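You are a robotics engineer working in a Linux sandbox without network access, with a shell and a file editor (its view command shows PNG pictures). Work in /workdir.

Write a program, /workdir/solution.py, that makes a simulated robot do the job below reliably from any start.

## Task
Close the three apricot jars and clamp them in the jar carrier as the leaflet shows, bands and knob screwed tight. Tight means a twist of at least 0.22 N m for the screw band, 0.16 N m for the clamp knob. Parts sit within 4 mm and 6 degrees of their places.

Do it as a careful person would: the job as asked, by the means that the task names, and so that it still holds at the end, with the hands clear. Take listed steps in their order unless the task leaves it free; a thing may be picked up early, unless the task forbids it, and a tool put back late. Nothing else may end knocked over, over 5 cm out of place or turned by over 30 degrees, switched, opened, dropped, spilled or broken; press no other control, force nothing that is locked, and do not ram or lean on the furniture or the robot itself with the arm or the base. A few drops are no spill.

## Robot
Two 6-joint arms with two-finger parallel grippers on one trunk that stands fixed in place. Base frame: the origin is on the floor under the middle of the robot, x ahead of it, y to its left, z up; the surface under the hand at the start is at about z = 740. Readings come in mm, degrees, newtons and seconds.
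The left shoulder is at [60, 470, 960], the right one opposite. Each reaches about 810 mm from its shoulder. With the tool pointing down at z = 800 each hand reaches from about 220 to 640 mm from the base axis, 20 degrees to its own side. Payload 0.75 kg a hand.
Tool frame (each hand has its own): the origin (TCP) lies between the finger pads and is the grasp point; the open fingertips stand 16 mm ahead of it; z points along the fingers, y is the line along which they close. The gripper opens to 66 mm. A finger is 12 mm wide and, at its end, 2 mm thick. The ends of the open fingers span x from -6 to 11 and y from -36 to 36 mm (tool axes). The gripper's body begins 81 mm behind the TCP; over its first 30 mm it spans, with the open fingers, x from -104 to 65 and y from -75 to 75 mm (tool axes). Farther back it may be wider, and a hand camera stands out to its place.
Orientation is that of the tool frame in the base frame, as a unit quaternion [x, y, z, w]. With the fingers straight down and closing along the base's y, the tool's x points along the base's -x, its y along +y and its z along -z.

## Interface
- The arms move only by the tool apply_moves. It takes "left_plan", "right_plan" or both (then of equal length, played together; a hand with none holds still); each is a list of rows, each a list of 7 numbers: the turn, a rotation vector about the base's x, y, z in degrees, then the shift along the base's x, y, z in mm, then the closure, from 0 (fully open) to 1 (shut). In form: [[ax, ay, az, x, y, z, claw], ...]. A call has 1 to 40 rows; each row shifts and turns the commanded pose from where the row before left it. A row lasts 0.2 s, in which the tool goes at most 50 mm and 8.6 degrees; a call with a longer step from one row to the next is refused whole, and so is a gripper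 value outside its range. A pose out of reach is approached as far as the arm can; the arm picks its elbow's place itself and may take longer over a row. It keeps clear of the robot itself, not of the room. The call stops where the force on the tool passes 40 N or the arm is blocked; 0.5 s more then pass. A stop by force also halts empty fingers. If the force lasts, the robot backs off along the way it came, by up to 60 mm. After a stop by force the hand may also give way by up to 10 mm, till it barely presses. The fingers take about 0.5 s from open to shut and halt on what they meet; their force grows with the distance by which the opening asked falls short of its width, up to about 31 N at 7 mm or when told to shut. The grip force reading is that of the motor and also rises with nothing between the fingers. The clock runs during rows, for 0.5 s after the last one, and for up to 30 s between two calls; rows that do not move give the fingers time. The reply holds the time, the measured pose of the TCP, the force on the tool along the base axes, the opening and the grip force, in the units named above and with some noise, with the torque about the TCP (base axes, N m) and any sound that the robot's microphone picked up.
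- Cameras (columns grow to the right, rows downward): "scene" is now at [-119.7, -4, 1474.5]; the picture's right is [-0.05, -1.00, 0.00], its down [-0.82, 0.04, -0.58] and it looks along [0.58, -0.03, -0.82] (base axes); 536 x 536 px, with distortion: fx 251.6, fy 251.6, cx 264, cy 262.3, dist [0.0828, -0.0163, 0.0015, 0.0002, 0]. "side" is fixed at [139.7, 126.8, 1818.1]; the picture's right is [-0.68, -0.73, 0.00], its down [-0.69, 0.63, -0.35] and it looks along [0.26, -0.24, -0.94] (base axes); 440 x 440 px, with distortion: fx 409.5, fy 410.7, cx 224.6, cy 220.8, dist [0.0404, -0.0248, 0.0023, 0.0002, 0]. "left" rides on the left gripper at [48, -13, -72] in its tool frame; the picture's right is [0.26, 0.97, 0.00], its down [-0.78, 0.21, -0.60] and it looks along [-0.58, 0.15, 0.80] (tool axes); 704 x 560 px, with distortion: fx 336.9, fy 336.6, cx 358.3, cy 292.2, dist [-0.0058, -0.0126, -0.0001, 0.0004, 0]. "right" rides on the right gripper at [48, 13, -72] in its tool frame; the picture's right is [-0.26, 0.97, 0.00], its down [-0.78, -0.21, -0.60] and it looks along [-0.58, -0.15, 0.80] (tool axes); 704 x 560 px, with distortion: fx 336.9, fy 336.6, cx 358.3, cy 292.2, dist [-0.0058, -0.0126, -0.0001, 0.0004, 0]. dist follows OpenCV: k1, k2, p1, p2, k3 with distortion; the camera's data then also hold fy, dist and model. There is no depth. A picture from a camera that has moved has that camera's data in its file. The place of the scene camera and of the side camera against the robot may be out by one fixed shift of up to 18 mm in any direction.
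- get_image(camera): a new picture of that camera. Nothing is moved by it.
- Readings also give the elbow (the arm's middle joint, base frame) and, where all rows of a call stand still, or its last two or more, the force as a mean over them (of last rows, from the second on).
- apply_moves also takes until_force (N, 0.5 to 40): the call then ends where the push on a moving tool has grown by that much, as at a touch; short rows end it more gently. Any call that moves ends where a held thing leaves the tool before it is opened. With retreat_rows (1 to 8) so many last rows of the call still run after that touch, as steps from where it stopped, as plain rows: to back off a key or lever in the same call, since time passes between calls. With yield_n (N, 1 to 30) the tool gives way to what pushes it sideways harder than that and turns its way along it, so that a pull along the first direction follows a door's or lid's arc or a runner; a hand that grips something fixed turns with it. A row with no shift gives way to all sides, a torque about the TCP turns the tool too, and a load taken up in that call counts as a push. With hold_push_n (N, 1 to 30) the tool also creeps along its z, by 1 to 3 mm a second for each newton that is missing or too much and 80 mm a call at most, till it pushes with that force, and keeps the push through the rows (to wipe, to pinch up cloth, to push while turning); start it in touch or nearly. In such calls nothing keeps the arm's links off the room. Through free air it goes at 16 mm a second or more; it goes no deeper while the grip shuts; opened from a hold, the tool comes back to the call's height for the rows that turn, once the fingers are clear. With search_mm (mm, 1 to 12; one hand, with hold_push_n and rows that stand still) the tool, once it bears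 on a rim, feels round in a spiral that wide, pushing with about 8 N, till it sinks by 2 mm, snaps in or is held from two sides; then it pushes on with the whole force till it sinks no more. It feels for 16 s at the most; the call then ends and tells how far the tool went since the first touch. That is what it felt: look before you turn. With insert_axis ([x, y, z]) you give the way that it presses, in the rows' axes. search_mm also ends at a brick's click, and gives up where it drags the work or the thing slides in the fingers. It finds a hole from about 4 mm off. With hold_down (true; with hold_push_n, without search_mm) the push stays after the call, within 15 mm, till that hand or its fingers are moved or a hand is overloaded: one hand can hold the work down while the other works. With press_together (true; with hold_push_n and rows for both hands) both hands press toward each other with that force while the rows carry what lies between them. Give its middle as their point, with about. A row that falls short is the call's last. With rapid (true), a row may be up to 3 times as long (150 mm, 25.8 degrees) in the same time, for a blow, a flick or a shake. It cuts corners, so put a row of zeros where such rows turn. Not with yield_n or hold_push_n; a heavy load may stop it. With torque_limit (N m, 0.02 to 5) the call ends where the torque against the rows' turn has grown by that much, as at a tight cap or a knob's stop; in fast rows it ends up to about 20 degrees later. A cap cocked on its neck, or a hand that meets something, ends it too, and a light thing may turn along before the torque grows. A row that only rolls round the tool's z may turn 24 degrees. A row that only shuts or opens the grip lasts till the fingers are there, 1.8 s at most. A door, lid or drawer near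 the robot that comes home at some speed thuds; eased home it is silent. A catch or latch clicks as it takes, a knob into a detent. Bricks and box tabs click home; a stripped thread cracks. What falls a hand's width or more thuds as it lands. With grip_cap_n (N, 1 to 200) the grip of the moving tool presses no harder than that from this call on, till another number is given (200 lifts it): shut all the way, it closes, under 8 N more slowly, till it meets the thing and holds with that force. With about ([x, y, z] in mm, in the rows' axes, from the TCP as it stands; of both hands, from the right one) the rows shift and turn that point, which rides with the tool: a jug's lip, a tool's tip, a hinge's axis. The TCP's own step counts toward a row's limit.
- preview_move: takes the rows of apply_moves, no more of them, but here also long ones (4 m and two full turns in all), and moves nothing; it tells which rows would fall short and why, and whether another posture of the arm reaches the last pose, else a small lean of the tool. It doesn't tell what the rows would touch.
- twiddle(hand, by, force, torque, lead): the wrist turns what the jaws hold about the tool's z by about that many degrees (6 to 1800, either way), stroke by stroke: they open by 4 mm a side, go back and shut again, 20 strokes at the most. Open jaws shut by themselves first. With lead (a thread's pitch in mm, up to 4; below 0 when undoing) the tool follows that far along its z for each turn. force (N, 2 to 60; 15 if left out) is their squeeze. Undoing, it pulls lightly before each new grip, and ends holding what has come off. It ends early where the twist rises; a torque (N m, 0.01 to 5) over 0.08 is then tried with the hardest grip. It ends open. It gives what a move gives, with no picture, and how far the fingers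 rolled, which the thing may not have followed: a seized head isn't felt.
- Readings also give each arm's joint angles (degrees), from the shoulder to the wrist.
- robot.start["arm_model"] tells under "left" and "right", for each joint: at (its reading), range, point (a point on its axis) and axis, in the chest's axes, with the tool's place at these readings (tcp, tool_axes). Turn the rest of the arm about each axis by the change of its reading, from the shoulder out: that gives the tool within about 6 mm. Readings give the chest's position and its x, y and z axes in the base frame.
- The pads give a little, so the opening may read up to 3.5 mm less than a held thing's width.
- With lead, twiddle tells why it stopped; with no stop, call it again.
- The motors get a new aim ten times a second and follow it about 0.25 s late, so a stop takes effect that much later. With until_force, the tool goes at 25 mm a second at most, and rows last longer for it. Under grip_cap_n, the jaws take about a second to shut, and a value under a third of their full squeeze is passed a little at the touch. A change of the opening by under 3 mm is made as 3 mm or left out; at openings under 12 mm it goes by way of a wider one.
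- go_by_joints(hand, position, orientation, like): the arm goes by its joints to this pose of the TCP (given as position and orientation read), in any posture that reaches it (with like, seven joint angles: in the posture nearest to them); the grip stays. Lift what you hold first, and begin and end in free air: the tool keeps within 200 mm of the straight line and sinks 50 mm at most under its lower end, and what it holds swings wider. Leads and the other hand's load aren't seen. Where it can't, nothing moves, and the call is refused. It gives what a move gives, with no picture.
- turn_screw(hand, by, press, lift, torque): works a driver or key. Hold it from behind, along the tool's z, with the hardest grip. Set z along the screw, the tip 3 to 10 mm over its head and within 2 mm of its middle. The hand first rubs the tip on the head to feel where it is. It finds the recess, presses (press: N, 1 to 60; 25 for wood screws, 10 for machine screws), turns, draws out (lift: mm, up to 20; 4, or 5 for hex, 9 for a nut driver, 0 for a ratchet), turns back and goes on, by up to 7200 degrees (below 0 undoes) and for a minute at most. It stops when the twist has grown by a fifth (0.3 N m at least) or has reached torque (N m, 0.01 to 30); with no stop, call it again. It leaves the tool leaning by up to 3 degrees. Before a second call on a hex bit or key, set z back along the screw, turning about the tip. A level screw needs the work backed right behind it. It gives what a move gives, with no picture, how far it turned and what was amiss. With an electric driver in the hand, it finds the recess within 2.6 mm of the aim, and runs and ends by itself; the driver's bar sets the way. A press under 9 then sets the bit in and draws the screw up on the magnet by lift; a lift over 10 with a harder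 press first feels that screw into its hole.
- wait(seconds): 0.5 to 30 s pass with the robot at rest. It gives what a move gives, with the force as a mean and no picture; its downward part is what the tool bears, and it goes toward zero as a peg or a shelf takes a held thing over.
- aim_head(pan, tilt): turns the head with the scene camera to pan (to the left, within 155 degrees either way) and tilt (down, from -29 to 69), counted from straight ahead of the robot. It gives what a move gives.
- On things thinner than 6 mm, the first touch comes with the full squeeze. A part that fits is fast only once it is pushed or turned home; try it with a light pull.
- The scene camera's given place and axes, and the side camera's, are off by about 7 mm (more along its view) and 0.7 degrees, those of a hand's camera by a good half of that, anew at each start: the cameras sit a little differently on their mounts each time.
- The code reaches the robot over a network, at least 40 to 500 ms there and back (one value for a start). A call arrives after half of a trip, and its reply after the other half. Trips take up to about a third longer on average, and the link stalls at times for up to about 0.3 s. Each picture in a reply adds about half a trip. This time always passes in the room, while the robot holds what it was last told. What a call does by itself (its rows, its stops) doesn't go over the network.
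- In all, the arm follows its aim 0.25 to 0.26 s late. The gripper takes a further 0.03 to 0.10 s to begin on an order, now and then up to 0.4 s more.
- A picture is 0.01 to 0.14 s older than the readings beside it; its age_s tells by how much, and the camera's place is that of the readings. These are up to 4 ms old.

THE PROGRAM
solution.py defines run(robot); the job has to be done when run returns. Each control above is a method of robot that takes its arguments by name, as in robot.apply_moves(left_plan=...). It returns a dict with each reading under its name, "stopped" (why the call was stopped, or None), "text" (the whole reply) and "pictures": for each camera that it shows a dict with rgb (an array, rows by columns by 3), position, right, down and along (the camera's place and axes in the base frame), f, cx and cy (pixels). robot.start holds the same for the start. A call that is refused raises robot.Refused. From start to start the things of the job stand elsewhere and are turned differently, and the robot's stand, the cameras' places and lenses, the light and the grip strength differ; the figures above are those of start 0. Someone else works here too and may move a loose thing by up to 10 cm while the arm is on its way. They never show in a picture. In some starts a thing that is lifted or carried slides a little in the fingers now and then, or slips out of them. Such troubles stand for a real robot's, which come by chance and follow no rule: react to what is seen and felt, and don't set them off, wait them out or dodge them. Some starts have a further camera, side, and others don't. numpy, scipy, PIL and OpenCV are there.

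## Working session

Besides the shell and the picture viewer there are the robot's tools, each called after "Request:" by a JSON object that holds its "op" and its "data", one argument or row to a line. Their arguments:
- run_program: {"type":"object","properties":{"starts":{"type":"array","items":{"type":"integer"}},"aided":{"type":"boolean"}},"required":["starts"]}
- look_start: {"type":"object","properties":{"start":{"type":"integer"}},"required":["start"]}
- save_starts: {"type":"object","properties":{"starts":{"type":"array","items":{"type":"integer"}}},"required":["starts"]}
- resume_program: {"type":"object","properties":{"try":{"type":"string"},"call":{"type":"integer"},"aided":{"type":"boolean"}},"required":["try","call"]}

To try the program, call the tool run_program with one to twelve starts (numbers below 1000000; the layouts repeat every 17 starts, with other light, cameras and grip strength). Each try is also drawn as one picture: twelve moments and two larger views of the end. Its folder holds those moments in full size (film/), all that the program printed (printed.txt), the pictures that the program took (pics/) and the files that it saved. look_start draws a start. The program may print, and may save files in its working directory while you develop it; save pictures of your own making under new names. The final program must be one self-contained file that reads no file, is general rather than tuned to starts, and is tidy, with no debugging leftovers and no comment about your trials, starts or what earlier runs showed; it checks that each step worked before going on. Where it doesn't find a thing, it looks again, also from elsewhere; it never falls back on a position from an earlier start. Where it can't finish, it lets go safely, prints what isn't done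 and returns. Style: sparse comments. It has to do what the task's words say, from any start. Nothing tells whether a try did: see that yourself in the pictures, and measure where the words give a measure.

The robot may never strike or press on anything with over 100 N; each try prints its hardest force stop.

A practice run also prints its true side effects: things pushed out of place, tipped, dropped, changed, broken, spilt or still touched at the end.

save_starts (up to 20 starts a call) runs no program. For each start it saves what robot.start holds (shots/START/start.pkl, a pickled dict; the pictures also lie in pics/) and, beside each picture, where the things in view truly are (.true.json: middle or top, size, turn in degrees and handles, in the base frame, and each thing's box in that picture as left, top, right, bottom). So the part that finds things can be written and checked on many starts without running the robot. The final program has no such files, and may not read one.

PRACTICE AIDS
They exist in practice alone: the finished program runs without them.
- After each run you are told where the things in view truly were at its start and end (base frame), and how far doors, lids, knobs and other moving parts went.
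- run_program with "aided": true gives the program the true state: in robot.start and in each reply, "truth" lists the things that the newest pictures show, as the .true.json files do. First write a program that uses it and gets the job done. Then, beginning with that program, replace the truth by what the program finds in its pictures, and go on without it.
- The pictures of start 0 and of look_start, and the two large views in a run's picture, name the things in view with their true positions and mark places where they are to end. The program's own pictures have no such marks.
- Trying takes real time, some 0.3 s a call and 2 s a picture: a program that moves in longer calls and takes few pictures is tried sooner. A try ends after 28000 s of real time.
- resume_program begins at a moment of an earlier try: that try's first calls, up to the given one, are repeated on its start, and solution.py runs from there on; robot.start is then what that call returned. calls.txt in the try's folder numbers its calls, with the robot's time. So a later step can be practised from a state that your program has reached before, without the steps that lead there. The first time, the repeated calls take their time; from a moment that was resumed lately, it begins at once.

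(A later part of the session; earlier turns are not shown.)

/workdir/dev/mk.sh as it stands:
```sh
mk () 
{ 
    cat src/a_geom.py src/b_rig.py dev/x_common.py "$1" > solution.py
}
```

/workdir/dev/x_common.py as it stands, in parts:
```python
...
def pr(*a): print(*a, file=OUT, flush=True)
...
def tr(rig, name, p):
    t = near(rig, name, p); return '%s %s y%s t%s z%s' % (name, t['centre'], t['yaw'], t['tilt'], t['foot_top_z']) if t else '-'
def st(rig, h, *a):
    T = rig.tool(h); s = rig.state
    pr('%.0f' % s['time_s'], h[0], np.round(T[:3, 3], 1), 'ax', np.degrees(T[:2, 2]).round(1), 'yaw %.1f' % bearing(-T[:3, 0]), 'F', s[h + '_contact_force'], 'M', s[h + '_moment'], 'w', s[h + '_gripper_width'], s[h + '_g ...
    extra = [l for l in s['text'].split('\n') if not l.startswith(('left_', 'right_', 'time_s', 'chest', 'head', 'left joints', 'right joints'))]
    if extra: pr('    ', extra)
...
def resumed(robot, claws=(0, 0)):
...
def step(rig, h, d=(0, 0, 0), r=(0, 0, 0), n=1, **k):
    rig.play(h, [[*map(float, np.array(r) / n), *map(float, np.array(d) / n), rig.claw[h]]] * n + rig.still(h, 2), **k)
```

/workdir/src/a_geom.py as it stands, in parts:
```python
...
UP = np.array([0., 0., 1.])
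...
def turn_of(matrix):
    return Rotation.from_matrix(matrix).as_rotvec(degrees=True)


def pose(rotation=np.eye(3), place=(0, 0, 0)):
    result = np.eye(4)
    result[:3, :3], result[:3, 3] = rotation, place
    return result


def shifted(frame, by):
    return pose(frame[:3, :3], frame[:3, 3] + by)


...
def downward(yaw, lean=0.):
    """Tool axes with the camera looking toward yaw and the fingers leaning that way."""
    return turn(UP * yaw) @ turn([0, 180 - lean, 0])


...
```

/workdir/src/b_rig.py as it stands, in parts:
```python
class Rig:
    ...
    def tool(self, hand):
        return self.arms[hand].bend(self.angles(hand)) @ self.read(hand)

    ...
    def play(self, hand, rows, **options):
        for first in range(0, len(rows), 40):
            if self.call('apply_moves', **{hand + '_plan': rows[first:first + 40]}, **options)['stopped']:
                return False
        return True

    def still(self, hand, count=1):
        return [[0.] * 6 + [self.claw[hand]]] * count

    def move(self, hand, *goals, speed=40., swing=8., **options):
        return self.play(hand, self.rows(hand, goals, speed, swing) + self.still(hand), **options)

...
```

```bash
cd /workdir; R=$(ls -d runs/* | tail -1); cat $R/out.txt | cut -c1-230
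```

```text
['stopped', 'time_s', 'left_position', 'left_orientation', 'left_contact_force', 'left_moment', 'left_gripper_width', 'left_grasp_force', 'left_joint angles', 'left_elbow', 'right_position', 'right_orientation', 'right_contact_for
75 l [372.8  -5.  851.5] ax [0.  0.1] yaw -76.8 F [-5.5, 11.5, -3.0] M [-0.11, -0.01, -0.04] w 54.7 32.7  apricot [372.0, -5.0, 832.0] y167.0 t0 z[787.0, 877.0]
76 l [373.   -5.4 851.6] ax [0.1 0.1] yaw -76.8 F [-4.9, 7.2, -0.9] M [0.17, 0.19, 0.01] w 54.7 33.6  apricot [372.0, -6.0, 832.0] y167.0 t1 z[787.0, 877.0]
77 l [374.   -6.8 851.3] ax [ 0.4 -0.3] yaw -76.8 F [0.0, 0.2, 1.3] M [0.18, 0.21, 0.03] w 54.7 33.0  apricot [373.0, -7.0, 832.0] y167.0 t1 z[786.0, 878.0]
79 l [374.9  -7.9 851.1] ax [ 0.6 -0.6] yaw -76.7 F [-0.2, 0.0, 1.6] M [0.16, 0.19, 0.01] w 54.7 32.6  apricot [374.0, -9.0, 831.0] y167.0 t1 z[786.0, 877.0]
80 l [375.   -8.4 848.3] ax [ 0.6 -0.6] yaw -76.7 F [1.5, -0.7, 1.9] M [0.16, 0.19, 0.0] w 54.7 33.0  apricot [374.0, -9.0, 828.0] y167.0 t1 z[783.0, 874.0]
81 l [375.2  -8.6 846. ] ax [ 0.7 -0.8] yaw -76.7 F [1.6, -2.3, 1.4] M [0.18, 0.17, 0.02] w 54.7 32.9  apricot [374.0, -9.0, 826.0] y167.0 t1 z[780.0, 872.0]
83 l [374.8  -7.8 842.5] ax [ 0.6 -0.6] yaw -76.7 F [0.1, 0.7, 0.4] M [0.13, 0.13, -0.01] w 54.7 32.9  apricot [374.0, -9.0, 823.0] y167.0 t1 z[777.0, 869.0]
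84 l [375.   -8.1 839.3] ax [ 0.7 -0.7] yaw -76.6 F [2.0, -2.0, 0.7] M [0.15, 0.18, 0.04] w 54.7 32.8  apricot [374.0, -9.0, 820.0] y167.0 t1 z[774.0, 866.0]
85 l [374.3  -7.5 835.2] ax [ 0.6 -0.6] yaw -76.6 F [3.1, -4.2, 1.7] M [0.16, 0.18, 0.01] w 54.7 33.4  apricot [374.0, -8.0, 816.0] y167.0 t1 z[770.0, 861.0]
87 l [374.5  -7.8 833.6] ax [ 0.6 -0.6] yaw -76.6 F [1.1, -2.4, 1.8] M [0.15, 0.19, 0.02] w 54.7 33.0  apricot [374.0, -9.0, 814.0] y167.0 t1 z[768.0, 860.0]
88 l [374.7  -8.  829.9] ax [ 0.7 -0.6] yaw -76.6 F [2.0, -1.4, 1.1] M [0.2, 0.22, 0.0] w 54.7 33.5  apricot [374.0, -9.0, 810.0] y167.0 t1 z[765.0, 856.0]
89 l [375.   -8.2 828. ] ax [ 0.7 -0.6] yaw -76.6 F [-0.1, -1.5, 4.7] M [-0.01, 0.17, 0.01] w 54.7 32.7  apricot [374.0, -9.0, 808.0] y167.0 t1 z[763.0, 854.0]
91 l [375.5  -8.9 828. ] ax [ 0.8 -0.8] yaw -76.6 F [-1.5, 2.0, 6.3] M [-0.05, 0.22, -0.01] w 54.7 32.2  apricot [375.0, -10.0, 808.0] y167.0 t2 z[762.0, 855.0]
92 l [375.7  -8.9 827.9] ax [ 0.9 -0.9] yaw -76.8 F [4.3, -6.4, 13.3] M [0.09, 0.46, -0.05] w 54.7 33.3  apricot [375.0, -10.0, 808.0] y167.0 t2 z[762.0, 855.0]
93 l [376.6  -8.9 828.1] ax [ 1. -1.] yaw -76.8 F [3.0, -4.6, 14.4] M [0.21, 0.41, -0.04] w 54.7 32.9  apricot [376.0, -10.0, 808.0] y167.0 t2 z[762.0, 855.0]
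95 l [376.6  -8.9 828. ] ax [ 1.  -1.1] yaw -76.8 F [1.5, -2.1, 17.5] M [0.27, 0.48, -0.02] w 54.7 32.9  apricot [376.0, -10.0, 808.0] y167.0 t2 z[762.0, 855.0]
96 l [376.7  -8.9 828. ] ax [ 1.1 -1.2] yaw -76.8 F [-0.1, -0.4, 20.2] M [0.36, 0.53, -0.03] w 54.7 32.7  apricot [376.0, -10.0, 808.0] y167.0 t2 z[762.0, 855.0]
97 l [380.3 -10.8 827.9] ax [ 1.8 -2. ] yaw -76.3 F [-1.1, 2.9, 18.2] M [0.01, 0.33, -0.02] w 54.7 32.6  apricot [380.0, -12.0, 809.0] y167.0 t3 z[762.0, 855.0]
99 l [381.  -12.3 828.1] ax [ 2.  -2.3] yaw -76.1 F [3.1, -3.6, 21.6] M [0.23, 0.31, 0.03] w 54.7 33.0  apricot [380.0, -13.0, 809.0] y167.0 t3 z[762.0, 856.0]
100 l [381.7 -12.9 828. ] ax [ 2.2 -2.6] yaw -75.9 F [4.6, -3.9, 22.2] M [0.18, 0.4, 0.02] w 54.7 32.8  apricot [381.0, -14.0, 809.0] y167.0 t3 z[762.0, 856.0]
101 l [382.1 -13.4 828. ] ax [ 2.2 -2.6] yaw -76.1 F [-0.2, 0.3, 25.4] M [0.21, 0.42, 0.02] w 54.7 33.0  apricot [381.0, -15.0, 809.0] y167.0 t3 z[762.0, 856.0]
102 l [382.3 -14.5 828.1] ax [ 2.5 -3.1] yaw -76.1 F [3.3, -4.2, 27.8] M [0.18, 0.53, 0.02] w 54.7 33.3  apricot [382.0, -16.0, 809.0] y167.0 t4 z[762.0, 856.0]
104 l [383.2 -15.5 827.8] ax [ 2.8 -3.5] yaw -76.1 F [5.2, -6.8, 30.4] M [0.16, 0.6, 0.05] w 54.7 32.7  apricot [382.0, -17.0, 809.0] y167.0 t2 z[762.0, 856.0]
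105 l [383.7 -16.3 827.7] ax [ 2.9 -3.7] yaw -76.0 F [0.5, 1.7, 31.2] M [0.14, 0.59, -0.01] w 54.7 33.4  apricot [383.0, -18.0, 809.0] y167.0 t2 z[763.0, 855.0]
106 l [384.  -17.2 827.7] ax [ 3.1 -4. ] yaw -76.2 F [-0.2, 0.6, 31.7] M [0.16, 0.66, 0.0] w 55.0 32.6  apricot [384.0, -18.0, 809.0] y167.0 t2 z[763.0, 855.0]
108 l [384.  -17.3 827.7] ax [ 3.1 -4. ] yaw -76.2 F [-3.7, 7.2, 20.9] M [-0.44, -0.03, 0.05] w 55.0 32.9  apricot [384.0, -19.0, 809.0] y167.0 t2 z[763.0, 855.0] carrier [383.0, -55.0, 806.0] y-107.0 t0 z[740.0, 872.0]
109 l [382.7 -15.5 827.7] ax [ 2.8 -3.5] yaw -76.2 F [-3.0, 5.5, 15.4] M [-0.44, -0.26, -0.03] w 55.0 33.0  apricot [382.0, -17.0, 809.0] y167.0 t1 z[763.0, 855.0] carrier [383.0, -55.0, 806.0] y-107.0 t0 z[740.0, 872.0]
111 l [380.8 -12.5 827.5] ax [ 2.2 -2.5] yaw -76.3 F [-2.9, 5.2, 10.9] M [-0.37, -0.33, -0.01] w 54.7 33.4  apricot [380.0, -13.0, 809.0] y167.0 t1 z[763.0, 854.0] carrier [383.0, -55.0, 806.0] y-107.0 t0 z[740.0, 872.0]
112 l [379.   -9.8 827.5] ax [ 1.8 -1.6] yaw -76.4 F [-2.5, 3.0, 6.4] M [-0.38, -0.35, -0.05] w 54.7 32.9  apricot [378.0, -10.0, 809.0] y167.0 t0 z[764.0, 854.0] carrier [383.0, -55.0, 806.0] y-107.0 t0 z[740.0, 872.0]
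113 l [376.1  -6.  825.9] ax [ 0.9 -0.5] yaw -76.3 F [-4.5, 8.2, -0.7] M [-0.15, -0.21, -0.07] w 54.7 33.1  apricot [375.0, -6.0, 807.0] y167.0 t1 z[762.0, 853.0] carrier [383.0, -55.0, 806.0] y-107.0 t0 z[740.0, 872.0]
114 l [374.7  -4.2 827.9] ax [0.4 0.2] yaw -76.4 F [-9.7, 14.3, -2.0] M [-0.18, -0.23, -0.02] w 54.7 33.0  apricot [374.0, -4.0, 809.0] y167.0 t2 z[763.0, 855.0] carrier [383.0, -55.0, 806.0] y-107.0 t0 z[740.0, 872.0]
116 l [374.1  -3.4 830.9] ax [0.1 0.6] yaw -76.4 F [-5.2, 10.1, -4.9] M [-0.12, -0.2, -0.03] w 54.7 33.0  apricot [373.0, -3.0, 813.0] y167.0 t2 z[766.0, 859.0] carrier [383.0, -55.0, 806.0] y-107.0 t0 z[740.0, 872.0]
117 l [373.3  -2.5 833.8] ax [-0.3  1. ] yaw -76.5 F [-1.8, 4.6, -6.6] M [-0.15, -0.22, -0.01] w 54.7 33.3  apricot [372.0, -2.0, 815.0] y167.0 t3 z[769.0, 862.0] carrier [383.0, -55.0, 806.0] y-107.0 t0 z[740.0, 872.0]
```

```bash
cd /workdir; cat >> dev/x_common.py <<'E'
def lower(rig, h, goal, dz=3., rise=4., log=None, gain=.7):
    base = []
    while True:
        T = rig.tool(h); miss = (goal - T)[:3, 3]
        if miss[2] > -.5: return 'there'
        r = turn_of(goal[:3, :3] @ T[:3, :3].T)
        step(rig, h, [*(gain * miss[:2]), -min(dz, max(1.5, -miss[2]))], .5 * r)
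        f = rig.state[h + '_contact_force'][2]
        if log: st(rig, h, log())
        if len(base) >= 2 and f > np.median(base[-4:]) + rise: return 'touch'
        base.append(f)
def wiggle(rig, h, a=6, dz=0, n=1):
    c = rig.claw[h]
    rig.play(h, ([[0, 0, a, 0, 0, -dz / 4, c]] + [[0, 0, -a, 0, 0, -dz / 4, c]] * 2 + [[0, 0, a, 0, 0, -dz / 4, c]]) * n + rig.still(h, 2))
E
cat > dev/x2.py <<'E'
def run(robot):
    rig = resumed(robot, (1, 0)); h = 'left'; w = np.array([372.4, -5.1, 0])
    L = lambda: tr(rig, 'apricot', w)
    R = downward(-76.8)
    for k, off in enumerate([(0, 0), (0, -1), (0, -2), (0, 1), (1.5, -1), (-1.5, -1), (0, -3.5)]):
        pr('OFF', off)
        g = w + [*off, 0]
        rig.move(h, pose(R, g + UP * 880)); rig.move(h, pose(R, g + UP * 855), speed=10)
        lower(rig, h, pose(R, g + UP * 832), dz=4, log=L if k == 0 else None); st(rig, h, L())
        r = lower(rig, h, pose(R, g + UP * 808), dz=2.5, log=L if k == 0 else None); st(rig, h, r, L())
        for i in range(4):
            if rig.tool(h)[2, 3] < 814: break
            wiggle(rig, h, 6, 3); st(rig, h, 'wig', L())
        rig.move(h, shifted(rig.tool(h), UP * 60), speed=10); st(rig, h, 'up', L(), tr(rig, 'carrier', w))
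E
. dev/mk.sh; mk dev/x2.py
```

```text
(no output)
```

Request:
{"op": "resume_program", "data": {
  "try": "005_start2",
  "call": 53,
  "aided": true
}}

```text
start 2: the program ran to its end; ended at 301 s after 159 calls; force stops 0; side effects: jc jar1 is still touched; picture: runs/007_start2/film.png
truly, at the start (base frame, mm): jar carrier middle [322.0, -8.0, 806.0], turned -107.0 degrees; apricot jar middle [558.0, 253.0, 785.0], turned -51.0 degrees; sealing lid middle [456.0, -439.0, 746.0], turned 53.0 degrees; apricot jar middle [416.0, 312.0, 785.0], turned -140.0 degrees; sealing lid middle [655.0, -175.0, 746.0], turned -157.0 degrees; apricot jar middle [520.0, 368.0, 785.0], turned -161.0 degrees; sealing lid middle [302.0, -317.0, 746.0], turned -44.0 degrees; clamp star middle [592.0, 21.0, 748.0], turned 115.0 degrees; screw band middle [539.0, -178.0, 750.0], turned 121.0 degrees; screw band middle [724.0, -322.0, 750.0], turned 127.0 degrees; screw band middle [457.0, -276.0, 750.0], turned -89.0 degrees; clamp knob middle [661.0, -418.0, 754.0], turned -81.0 degrees
truly, at the end (base frame, mm): jar carrier middle [381.0, -50.0, 806.0], turned -105.0 degrees; apricot jar middle [558.0, 253.0, 785.0], turned -51.0 degrees; sealing lid middle [456.0, -439.0, 746.0], turned 53.0 degrees; apricot jar middle [368.0, -5.0, 832.0], turned 167.0 degrees; sealing lid middle [655.0, -175.0, 746.0], turned -157.0 degrees; apricot jar middle [520.0, 368.0, 785.0], turned -161.0 degrees; sealing lid middle [302.0, -317.0, 746.0], turned -44.0 degrees; clamp star middle [592.0, 21.0, 748.0], turned 115.0 degrees; screw band middle [539.0, -178.0, 750.0], turned 121.0 degrees; screw band middle [724.0, -322.0, 750.0], turned 127.0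 degrees; screw band middle [457.0, -276.0, 750.0], turned -89.0 degrees; clamp knob middle [661.0, -418.0, 754.0], turned -81.0 degrees
```

```bash
cd /workdir; R=$(ls -d runs/* | tail -1); tail -n +2 $R/out.txt | sed 's/M \[[^]]*\]//; s/w 54.[0-9] 3[0-9].[0-9]//' | cut -c1-200
```

```text
OFF (0, 0)
78 l [372.4  -5.3 851.8] ax [-0.   0.1] yaw -76.8 F [9.2, -14.0, -3.5]    apricot [371.0, -6.0, 832.0] y167.0 t0 z[787.0, 877.0]
80 l [372.8  -6.2 850.8] ax [ 0.2 -0.2] yaw -76.7 F [10.9, -16.2, -2.3]    apricot [372.0, -7.0, 831.0] y167.0 t1 z[786.0, 877.0]
81 l [371.8  -4.6 845. ] ax [ 0.1 -0.2] yaw -76.7 F [12.0, -17.8, -3.4]    apricot [371.0, -5.0, 826.0] y167.0 t1 z[780.0, 871.0]
82 l [372.3  -5.4 844.3] ax [ 0.4 -0.4] yaw -76.7 F [8.2, -14.4, -2.1]    apricot [371.0, -6.0, 825.0] y167.0 t1 z[779.0, 871.0]
84 l [372.4  -6.2 843.9] ax [ 0.3 -0.6] yaw -76.6 F [7.9, -10.7, -0.8]    apricot [372.0, -7.0, 824.0] y167.0 t1 z[779.0, 870.0]
85 l [371.5  -4.4 842.3] ax [ 0.  -0.3] yaw -77.0 F [-1.3, 1.6, -0.5]    apricot [371.0, -5.0, 823.0] y166.0 t1 z[777.0, 868.0]
86 l [371.9  -4.9 842.4] ax [ 0.2 -0.4] yaw -77.0 F [-6.6, 11.0, -0.7]    apricot [371.0, -6.0, 823.0] y166.0 t1 z[777.0, 868.0]
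88 l [372.4  -4.9 837.4] ax [ 0.  -0.1] yaw -77.0 F [-8.3, 12.9, -1.2]    apricot [371.0, -6.0, 818.0] y166.0 t1 z[772.0, 863.0]
89 l [372.3  -5.  833.8] ax [-0.1  0.1] yaw -76.9 F [-8.5, 12.5, -0.9]    apricot [371.0, -5.0, 814.0] y166.0 t0 z[769.0, 859.0]
90 l [372.3  -4.9 831.3] ax [-0.2  0.2] yaw -76.9 F [-9.6, 14.9, 0.0]    apricot [371.0, -5.0, 812.0] y167.0 t0 z[766.0, 857.0]
90 l [372.3  -4.9 831.3] ax [-0.2  0.2] yaw -76.9 F [-9.6, 14.9, 0.0]    apricot [371.0, -5.0, 812.0] y167.0 t0 z[766.0, 857.0]
92 l [373.9  -7.3 830.6] ax [ 0.3 -0.5] yaw -76.7 F [1.8, -5.5, 1.2]    apricot [373.0, -8.0, 811.0] y167.0 t1 z[765.0, 857.0]
93 l [372.6  -4.8 825.1] ax [ 0.1 -0.1] yaw -76.6 F [4.8, -8.1, -0.8]    apricot [372.0, -5.0, 805.0] y167.0 t1 z[760.0, 851.0]
94 l [372.9  -5.4 824.9] ax [ 0.1 -0.3] yaw -76.6 F [1.7, -3.1, 1.9]    apricot [372.0, -6.0, 805.0] y167.0 t1 z[760.0, 851.0]
96 l [372.3  -4.8 824. ] ax [ 0.1 -0.1] yaw -76.6 F [-2.2, 2.5, 3.0]    apricot [371.0, -5.0, 804.0] y167.0 t1 z[759.0, 850.0]
97 l [372.3  -4.8 823.9] ax [ 0.1 -0.1] yaw -76.6 F [-6.5, 10.9, 3.8]    apricot [371.0, -5.0, 804.0] y167.0 t1 z[759.0, 850.0]
98 l [372.4  -4.7 823.9] ax [ 0.1 -0.2] yaw -76.9 F [-9.2, 13.2, 7.1]    apricot [371.0, -5.0, 804.0] y167.0 t1 z[759.0, 850.0]
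98 l [372.4  -4.7 823.9] ax [ 0.1 -0.2] yaw -76.9 F [-9.2, 13.2, 7.1]    touch apricot [371.0, -5.0, 804.0] y167.0 t1 z[759.0, 850.0]
100 l [372.4  -4.6 813.7] ax [-0. -0.] yaw -77.0 F [2.3, -3.4, -0.1]    wig apricot [371.0, -5.0, 794.0] y166.0 t0 z[749.0, 839.0]
103 l [369.9  -1.2 852. ] ax [-1.4  2. ] yaw -77.0 F [0.8, -1.9, -9.4]    up apricot [369.0, -1.0, 833.0] y166.0 t2 z[786.0, 879.0] carrier [382.0, -53.0, 806.0] y-106.0 t0 z[740.0, 872.0]
OFF (0, -1)
120 l [371.3  -3.9 832. ] ax [-0.3  0.8] yaw -76.6 F [-9.7, 15.7, -0.6]    apricot [370.0, -4.0, 812.0] y167.0 t0 z[767.0, 858.0]
125 l [372.3  -6.  826.5] ax [0.  0.1] yaw -77.0 F [-5.0, 8.7, 5.1]    touch apricot [371.0, -6.0, 807.0] y166.0 t0 z[762.0, 852.0]
127 l [371.1  -4.1 823.6] ax [-0.4  0.4] yaw -77.5 F [4.1, -4.4, 9.5]    wig apricot [370.0, -4.0, 804.0] y166.0 t0 z[759.0, 849.0]
129 l [371.7  -4.8 817.4] ax [-0.3  0.2] yaw -76.7 F [-4.1, 7.7, 0.6]    wig apricot [370.0, -5.0, 798.0] y167.0 t0 z[753.0, 843.0]
131 l [371.7  -5.1 813.4] ax [-0.2  0.2] yaw -76.6 F [-1.3, 3.8, -0.2]    wig apricot [371.0, -5.0, 794.0] y167.0 t0 z[749.0, 839.0]
133 l [369.8  -2.4 852.4] ax [-1.4  2.1] yaw -76.6 F [0.4, -1.9, -9.0]    up apricot [368.0, -2.0, 833.0] y167.0 t2 z[786.0, 879.0] carrier [382.0, -54.0, 806.0] y-106.0 t0 z[740.0, 872.0]
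OFF (0, -2)
153 l [370.1  -5.4 827.1] ax [-0.6  0.8] yaw -76.9 F [-10.8, 17.8, -1.7]    apricot [369.0, -6.0, 807.0] y166.0 t1 z[762.0, 853.0]
157 l [372.8  -7.  826.5] ax [-0.1 -0. ] yaw -76.8 F [3.5, -6.3, 10.6]    touch apricot [372.0, -7.0, 807.0] y167.0 t0 z[762.0, 852.0]
159 l [371.6  -5.5 823.8] ax [-0.2  0.3] yaw -77.4 F [-10.2, 18.5, 9.2]    wig apricot [370.0, -6.0, 804.0] y166.0 t1 z[759.0, 850.0]
161 l [372.4  -5.8 813. ] ax [-0.1  0.2] yaw -77.4 F [-7.0, 11.9, 0.7]    wig apricot [371.0, -6.0, 793.0] y166.0 t1 z[748.0, 839.0]
163 l [371.1  -3.6 852.2] ax [-1.4  2. ] yaw -77.1 F [2.0, -4.3, -10.6]    up apricot [370.0, -3.0, 833.0] y166.0 t3 z[786.0, 880.0] carrier [382.0, -54.0, 806.0] y-106.0 t0 z[740.0, 872.0]
OFF (0, 1)
179 l [372.4  -4.5 827.8] ax [-0.2  0.2] yaw -77.0 F [6.3, -10.4, -1.0]    apricot [371.0, -5.0, 808.0] y166.0 t1 z[763.0, 854.0]
193 l [372.3  -4.3 812.8] ax [ 0.1 -0.1] yaw -76.6 F [-5.8, 7.6, 10.5]    touch apricot [371.0, -5.0, 793.0] y167.0 t0 z[748.0, 838.0]
196 l [370.2  -1.2 842.9] ax [-1.4  2. ] yaw -77.1 F [0.8, -1.6, -8.5]    up apricot [369.0, -1.0, 823.0] y166.0 t2 z[777.0, 870.0] carrier [382.0, -53.0, 806.0] y-106.0 t0 z[740.0, 872.0]
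OFF (1.5, -1)
204 l [374.6  -8.  857.6] ax [ 0.6 -0.8] yaw -76.6 F [3.2, -6.7, 0.6]    apricot [374.0, -9.0, 838.0] y167.0 t1 z[792.0, 884.0]
223 l [375.5  -7.3 828.2] ax [ 0.3 -0.5] yaw -76.4 F [9.1, -13.2, 7.0]    touch apricot [374.0, -8.0, 809.0] y167.0 t1 z[763.0, 854.0]
225 l [375.1  -8.  828.2] ax [ 0.6 -0.7] yaw -77.6 F [1.2, -1.0, 8.6]    wig apricot [374.0, -9.0, 809.0] y166.0 t1 z[763.0, 854.0]
227 l [374.5  -9.  828.3] ax [ 0.6 -0.9] yaw -77.6 F [-7.8, 11.7, 8.4]    wig apricot [374.0, -10.0, 809.0] y166.0 t2 z[763.0, 855.0]
229 l [374.6  -9.4 828.2] ax [ 0.7 -1.2] yaw -77.2 F [-8.7, 13.4, 11.1]    wig apricot [374.0, -10.0, 809.0] y166.0 t2 z[762.0, 855.0]
231 l [375.  -10.4 828. ] ax [ 0.8 -1.2] yaw -77.7 F [-8.6, 12.7, 14.5]    wig apricot [374.0, -11.0, 809.0] y166.0 t2 z[762.0, 855.0]
233 l [370.   -2.  847.5] ax [-1.2  2.1] yaw -77.1 F [4.3, -6.3, -9.4]    up apricot [369.0, -2.0, 828.0] y166.0 t1 z[782.0, 874.0] carrier [382.0, -53.0, 806.0] y-106.0 t0 z[740.0, 872.0]
OFF (-1.5, -1)
252 l [369.9  -4.7 830.3] ax [-0.1  0.3] yaw -76.7 F [-6.8, 11.1, -1.1]    apricot [369.0, -5.0, 811.0] y167.0 t1 z[765.0, 856.0]
256 l [370.8  -5.7 826. ] ax [-0.   0.2] yaw -77.1 F [-1.6, 3.4, 7.5]    touch apricot [370.0, -6.0, 806.0] y166.0 t1 z[761.0, 852.0]
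258 l [371.2  -5.4 824.9] ax [-0.1  0.1] yaw -77.1 F [-4.7, 7.5, 9.9]    wig apricot [370.0, -6.0, 805.0] y166.0 t0 z[760.0, 851.0]
260 l [371.7  -5.9 824.9] ax [ 0.2 -0.1] yaw -76.8 F [-2.0, 4.2, 13.9]    wig apricot [370.0, -6.0, 806.0] y167.0 t2 z[759.0, 852.0]
262 l [371.5  -7.2 814.5] ax [ 0.3 -0.4] yaw -77.2 F [-6.8, 10.6, 1.8]    wig apricot [370.0, -7.0, 795.0] y166.0 t5 z[747.0, 843.0]
263 l [372.2  -8.  814.6] ax [ 0.1 -0.2] yaw -77.5 F [-4.9, 8.5, 5.5]    wig apricot [371.0, -7.0, 795.0] y166.0 t6 z[747.0, 844.0]
266 l [369.9  -4.6 847.9] ax [-1.1  1.6] yaw -76.9 F [2.9, -5.6, -8.8]    up apricot [368.0, -3.0, 829.0] y167.0 t7 z[779.0, 878.0] carrier [380.0, -50.0, 806.0] y-105.0 t0 z[740.0, 872.0]
OFF (0, -3.5)
275 l [373.3  -9.6 853.6] ax [ 0.5 -0.8] yaw -76.8 F [3.5, -4.9, 0.0]    apricot [372.0, -9.0, 834.0] y167.0 t5 z[787.0, 882.0]
291 l [372.   -7.6 827.9] ax [-0.2  0.4] yaw -76.7 F [-9.2, 12.4, 5.3]    touch apricot [370.0, -7.0, 809.0] y167.0 t6 z[760.0, 857.0]
293 l [372.6 -10.2 828.9] ax [ 0.2 -0.2] yaw -76.9 F [-4.5, 7.4, 7.7]    wig apricot [371.0, -9.0, 810.0] y167.0 t9 z[759.0, 860.0]
295 l [371.5  -9.8 819. ] ax [0.1 0. ] yaw -77.3 F [-10.8, 17.2, -1.2]    wig apricot [370.0, -8.0, 800.0] y167.0 t14 z[747.0, 852.0]
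297 l [371.7 -10.6 817.1] ax [ 0.1 -0.1] yaw -77.4 F [-6.0, 9.8, 0.3]    wig apricot [370.0, -9.0, 798.0] y167.0 t13 z[746.0, 851.0]
299 l [371.7 -10.8 816.7] ax [ 0.3 -0.3] yaw -77.2 F [-7.8, 12.8, 3.6]    wig apricot [370.0, -9.0, 798.0] y167.0 t13 z[745.0, 850.0]
301 l [369.8  -7.8 850.7] ax [-1.   1.7] yaw -77.0 F [1.9, -2.3, -10.3]    up apricot [368.0, -5.0, 832.0] y167.0 t16 z[778.0, 885.0] carrier [381.0, -50.0, 806.0] y-105.0 t0 z[740.0, 872.0]
```

```bash
cd /workdir; ls; ls src dev runs; cat src/a_geom.py
```

```text
dev
pics
runs
shots
solution.py
src
start0
tmp
dev:
b2.py
base.py
kin.py
lay.py
mk.sh
mont.py
t1.py
t2.py
t3.py
t4.py
t5.py
t6.py
t7.py
vis.py
x1.py
x2.py
x_common.py

runs:
002_start0
003_start12
003_start2
003_start9
004_start2
005_start2
006_start2
007_start2

src:
a_geom.py
b_rig.py
import cv2
import numpy as np
from scipy import ndimage
from scipy.optimize import least_squares
from scipy.spatial import cKDTree
from scipy.spatial.transform import Rotation

HANDS = ('left', 'right')
UP = np.array([0., 0., 1.])
FLOOR_Z = 7.      # heights are over the table, lengths in mm
WELL_OFFSET = 52.


def turn(vector):
    return Rotation.from_rotvec(vector, degrees=True).as_matrix()


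def turn_of(matrix):
    return Rotation.from_matrix(matrix).as_rotvec(degrees=True)


def pose(rotation=np.eye(3), place=(0, 0, 0)):
    result = np.eye(4)
    result[:3, :3], result[:3, 3] = rotation, place
    return result


def shifted(frame, by):
    return pose(frame[:3, :3], frame[:3, 3] + by)


def apply(frame, points):
    return np.asarray(points, float) @ frame[:3, :3].T + frame[:3, 3]


def heading(angle):
    angle = np.radians(angle)
    return np.stack([np.cos(angle), np.sin(angle), 0 * angle], -1)


def bearing(vector):
    return np.degrees(np.arctan2(vector[1], vector[0]))


def wrap(angle, period=360.):
    return (angle + period / 2) % period - period / 2


def flat(vector):
    return np.linalg.norm(np.asarray(vector)[..., :2], axis=-1)


def downward(yaw, lean=0.):
    """Tool axes with the camera looking toward yaw and the fingers leaning that way."""
    return turn(UP * yaw) @ turn([0, 180 - lean, 0])


class Arm:
    """The arm's kinematics, with joint offsets and a camera mount found by calibration."""

    def __init__(self, start, hand):
        model = start['arm_model'][hand]
        chest = pose(np.array(start['chest axes']).T, start['chest position'])
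        self.joints = [j for j, axis in enumerate(model['axis']) if any(axis)]
        self.at, self.range, points, axes = (
            np.array(model[key], float)[self.joints] for key in ('at', 'range', 'point', 'axis'))
        self.points = apply(chest, points)
        self.axes = axes @ chest[:3, :3].T
        self.axes /= np.linalg.norm(self.axes, axis=1)[:, None]
        self.tool = chest @ pose(Rotation.from_matrix(np.array(model['tool_axes']).T).as_matrix(), model['tcp'])
        self.shoulder = self.points[1]
        self.hand_length = np.linalg.norm(self.tool[:3, 3] - self.points[4])
        self.error = np.zeros(12)
        self.mount = np.linalg.inv(self.tool) @ camera_pose(start['pictures'][hand])

    def chain(self, angles):
        frame, points, axes = np.eye(4), [], []
        for point, axis, rotation in zip(self.points, self.axes, turn(self.axes * (angles - self.at)[:, None])):
            points.append(apply(frame, point))
            axes.append(frame[:3, :3] @ axis)
            frame = frame @ pose(rotation, point - rotation @ point)
        return frame @ self.tool, np.array(points), np.array(axes)

    def solve(self, goal, angles):
        angles = np.array(angles, float)
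        for _ in range(40):
            tool, points, axes = self.chain(angles)
            miss = np.r_[turn_of(goal[:3, :3] @ tool[:3, :3].T), (goal - tool)[:3, 3] / 4]
            if np.abs(miss).max() < 1e-3:
                return angles
            jacobian = np.c_[axes, np.radians(np.cross(axes, tool[:3, 3] - points)) / 4]
            step = np.linalg.solve(jacobian @ jacobian.T + 1e-4 * np.eye(6), jacobian @ miss)
            angles += step / max(1, np.abs(step).max() / 20)
        return None

    def stretch(self, goal):
        return np.linalg.norm(goal[:3, 3] - self.hand_length * goal[:3, 2] - self.shoulder)

    def bend(self, angles, error=None):
        """What turns a pose as it is read into the true one."""
        error = self.error if error is None else error
        return self.chain(angles + error[:6])[0] @ np.linalg.inv(self.chain(angles)[0])

    def camera(self, angles, read, error=None):
        error = self.error if error is None else error
        return self.bend(angles, error) @ read @ pose(turn(error[6:9]), error[9:])


def camera_pose(picture):
    axes = np.array([picture['right'], picture['down'], picture['along']], float).T
    return pose(Rotation.from_matrix(axes).as_matrix(), picture['position'])


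class View:
    """A picture with its lens and the pose of its camera."""

    def __init__(self, picture):
        self.rgb = np.asarray(picture['rgb'])
        self.read = self.pose = camera_pose(picture)
        self.lens = np.array([[picture['f'], 0, picture['cx']],
                              [0, picture.get('fy', picture['f']), picture['cy']], [0, 0, 1.]])
        self.dist = np.array(picture.get('dist', np.zeros(5)), float)

    def project(self, points, frame=None):
        frame = self.pose if frame is None else frame
        local = (np.asarray(points, float) - frame[:3, 3]) @ frame[:3, :3]
        x, y = np.moveaxis(np.clip(local[..., :2] / np.maximum(local[..., 2:], 1), -1.6, 1.6), -1, 0)
        k1, k2, p1, p2, k3 = self.dist
        r = x * x + y * y
        gain = 1 + r * (k1 + r * (k2 + r * k3))
        bent = np.stack([x * gain + 2 * p1 * x * y + p2 * (r + 2 * x * x),
                         y * gain + 2 * p2 * x * y + p1 * (r + 2 * y * y)], -1)
        return bent * np.diag(self.lens)[:2] + self.lens[:2, 2]

    def on_plane(self, pixels, z):
        rays = cv2.undistortPoints(np.asarray(pixels, float).reshape(-1, 1, 2), self.lens, self.dist)[:, 0]
        rays = np.c_[rays, np.ones(len(rays))] @ self.pose[:3, :3].T
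        return self.pose[:3, 3] + rays * ((z - self.pose[2, 3]) / np.minimum(rays[:, 2:], -1e-3))


WELLS = WELL_OFFSET * heading(np.array([0., 120, 240]))
DOTS = np.vstack([well + np.vstack([np.zeros(3), 10 * heading(np.arange(30., 360, 60)),
                                    20 * heading(np.arange(0., 360, 30))]) for well in WELLS])


def dark_spots(view):
    grey = cv2.GaussianBlur(view.rgb.astype(np.float32).mean(2), (0, 0), .7)
    around = cv2.morphologyEx(grey, cv2.MORPH_CLOSE, cv2.getStructuringElement(cv2.MORPH_ELLIPSE, (17, 17)))
    depth = (around - grey) / (around + 8)
    weight = np.maximum(depth - np.maximum(.15, .55 * cv2.dilate(depth, np.ones((7, 7)))), 0)
    count, labels, stats, _ = cv2.connectedComponentsWithStats((weight > 0).astype(np.uint8), connectivity=4)
    width, height, area = stats[:, 2:].T
    round_ones = np.flatnonzero((area >= 4) & (area < 250) & (area > .45 * width * height)
                                & (np.maximum(width, height) < 3 * np.minimum(width, height)))
    return np.array(ndimage.center_of_mass(weight, labels, round_ones)).reshape(-1, 2)[:, ::-1]


def match_dots(view, middle, table):
    """The dots in the floors of the wells: their numbers and pixels, and the carrier's pose as this view gives it."""
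    pixels = dark_spots(view)
    if len(pixels) < 25:
        return None
    spots = view.on_plane(pixels, table + FLOOR_Z)[:, :2]
    near = flat(spots - middle[:2]) < 150
    pixels, spots = pixels[near], spots[near]
    gaps = flat(spots[:, None] - spots)
    votes = 2 * (np.abs(gaps - 10) < 1.5).sum(1) + (np.abs(gaps - 20) < 2).sum(1) - 2 * (np.abs(gaps - 16) < 2).sum(1)
    centres = spots[np.argsort(-votes)[:8]] @ [1, 1j]
    model, tree, best = DOTS[:, :2] @ [1, 1j], cKDTree(spots), []
    for first in centres:
        for second in centres:
            scale = (second - first) / (model[19] - model[0])
            if not .85 < abs(scale) < 1.15:
                continue
            guess = first + scale * (model - model[0])
            guess = np.c_[guess.real, guess.imag]
            for slack in (3.5, 2.5, 1.):
                gap, nearest = tree.query(guess)
                found = np.flatnonzero(gap < slack)
                warp = cv2.findHomography(DOTS[found, :2], spots[nearest[found]])[0] if len(found) >= 20 else None
                if warp is None:
                    break
                guess = cv2.perspectiveTransform(DOTS[None, :, :2], warp)[0]
            else:
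                if len(found) > len(best) and np.bincount(found // 19, minlength=3).min() >= 3:
                    best, seen, wells = found, pixels[nearest[found]], guess[::19]
    if len(best) < 28:
        return None
    return best, seen, np.r_[wells.mean(0), bearing(wells[0] - wells.mean(0))]


ERROR_SPREAD = np.array([1, .4, .4, 2.5, 1.5, 1.5, .6, .6, .6, 4, 4, 4.])


def calibrate(arms, sightings, stands, table):
    """Fits both arms' errors, the table's height and the carrier's poses (x, y, yaw) to all dots seen."""
    def misses(x):
        errors = dict(zip(HANDS, x[:24].reshape(2, 12)))
        result = [(x[:24] / np.tile(ERROR_SPREAD, 2)), [(x[24] - table) / 3]]
        for view, stand, numbers, pixels in sightings:
            px, py, yaw = x[25 + 3 * stand:28 + 3 * stand]
            dots = apply(pose(turn(UP * yaw), [px, py, x[24] + FLOOR_Z]), DOTS[numbers])
            frame = arms[view.hand].camera(view.angles, view.read, errors[view.hand])
            result.append((view.project(dots, frame) - pixels).ravel() / .6)
        return np.concatenate(result)

    first = np.r_[arms['left'].error, arms['right'].error, table, np.ravel(stands)]
    fit = least_squares(misses, first, loss='soft_l1', f_scale=2., x_scale='jac', max_nfev=30)
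    arms['left'].error, arms['right'].error = fit.x[:24].reshape(2, 12)
    return list(fit.x[25:].reshape(-1, 3)), fit.x[24], .6 * np.sqrt(np.mean(fit.fun[25:] ** 2))
```

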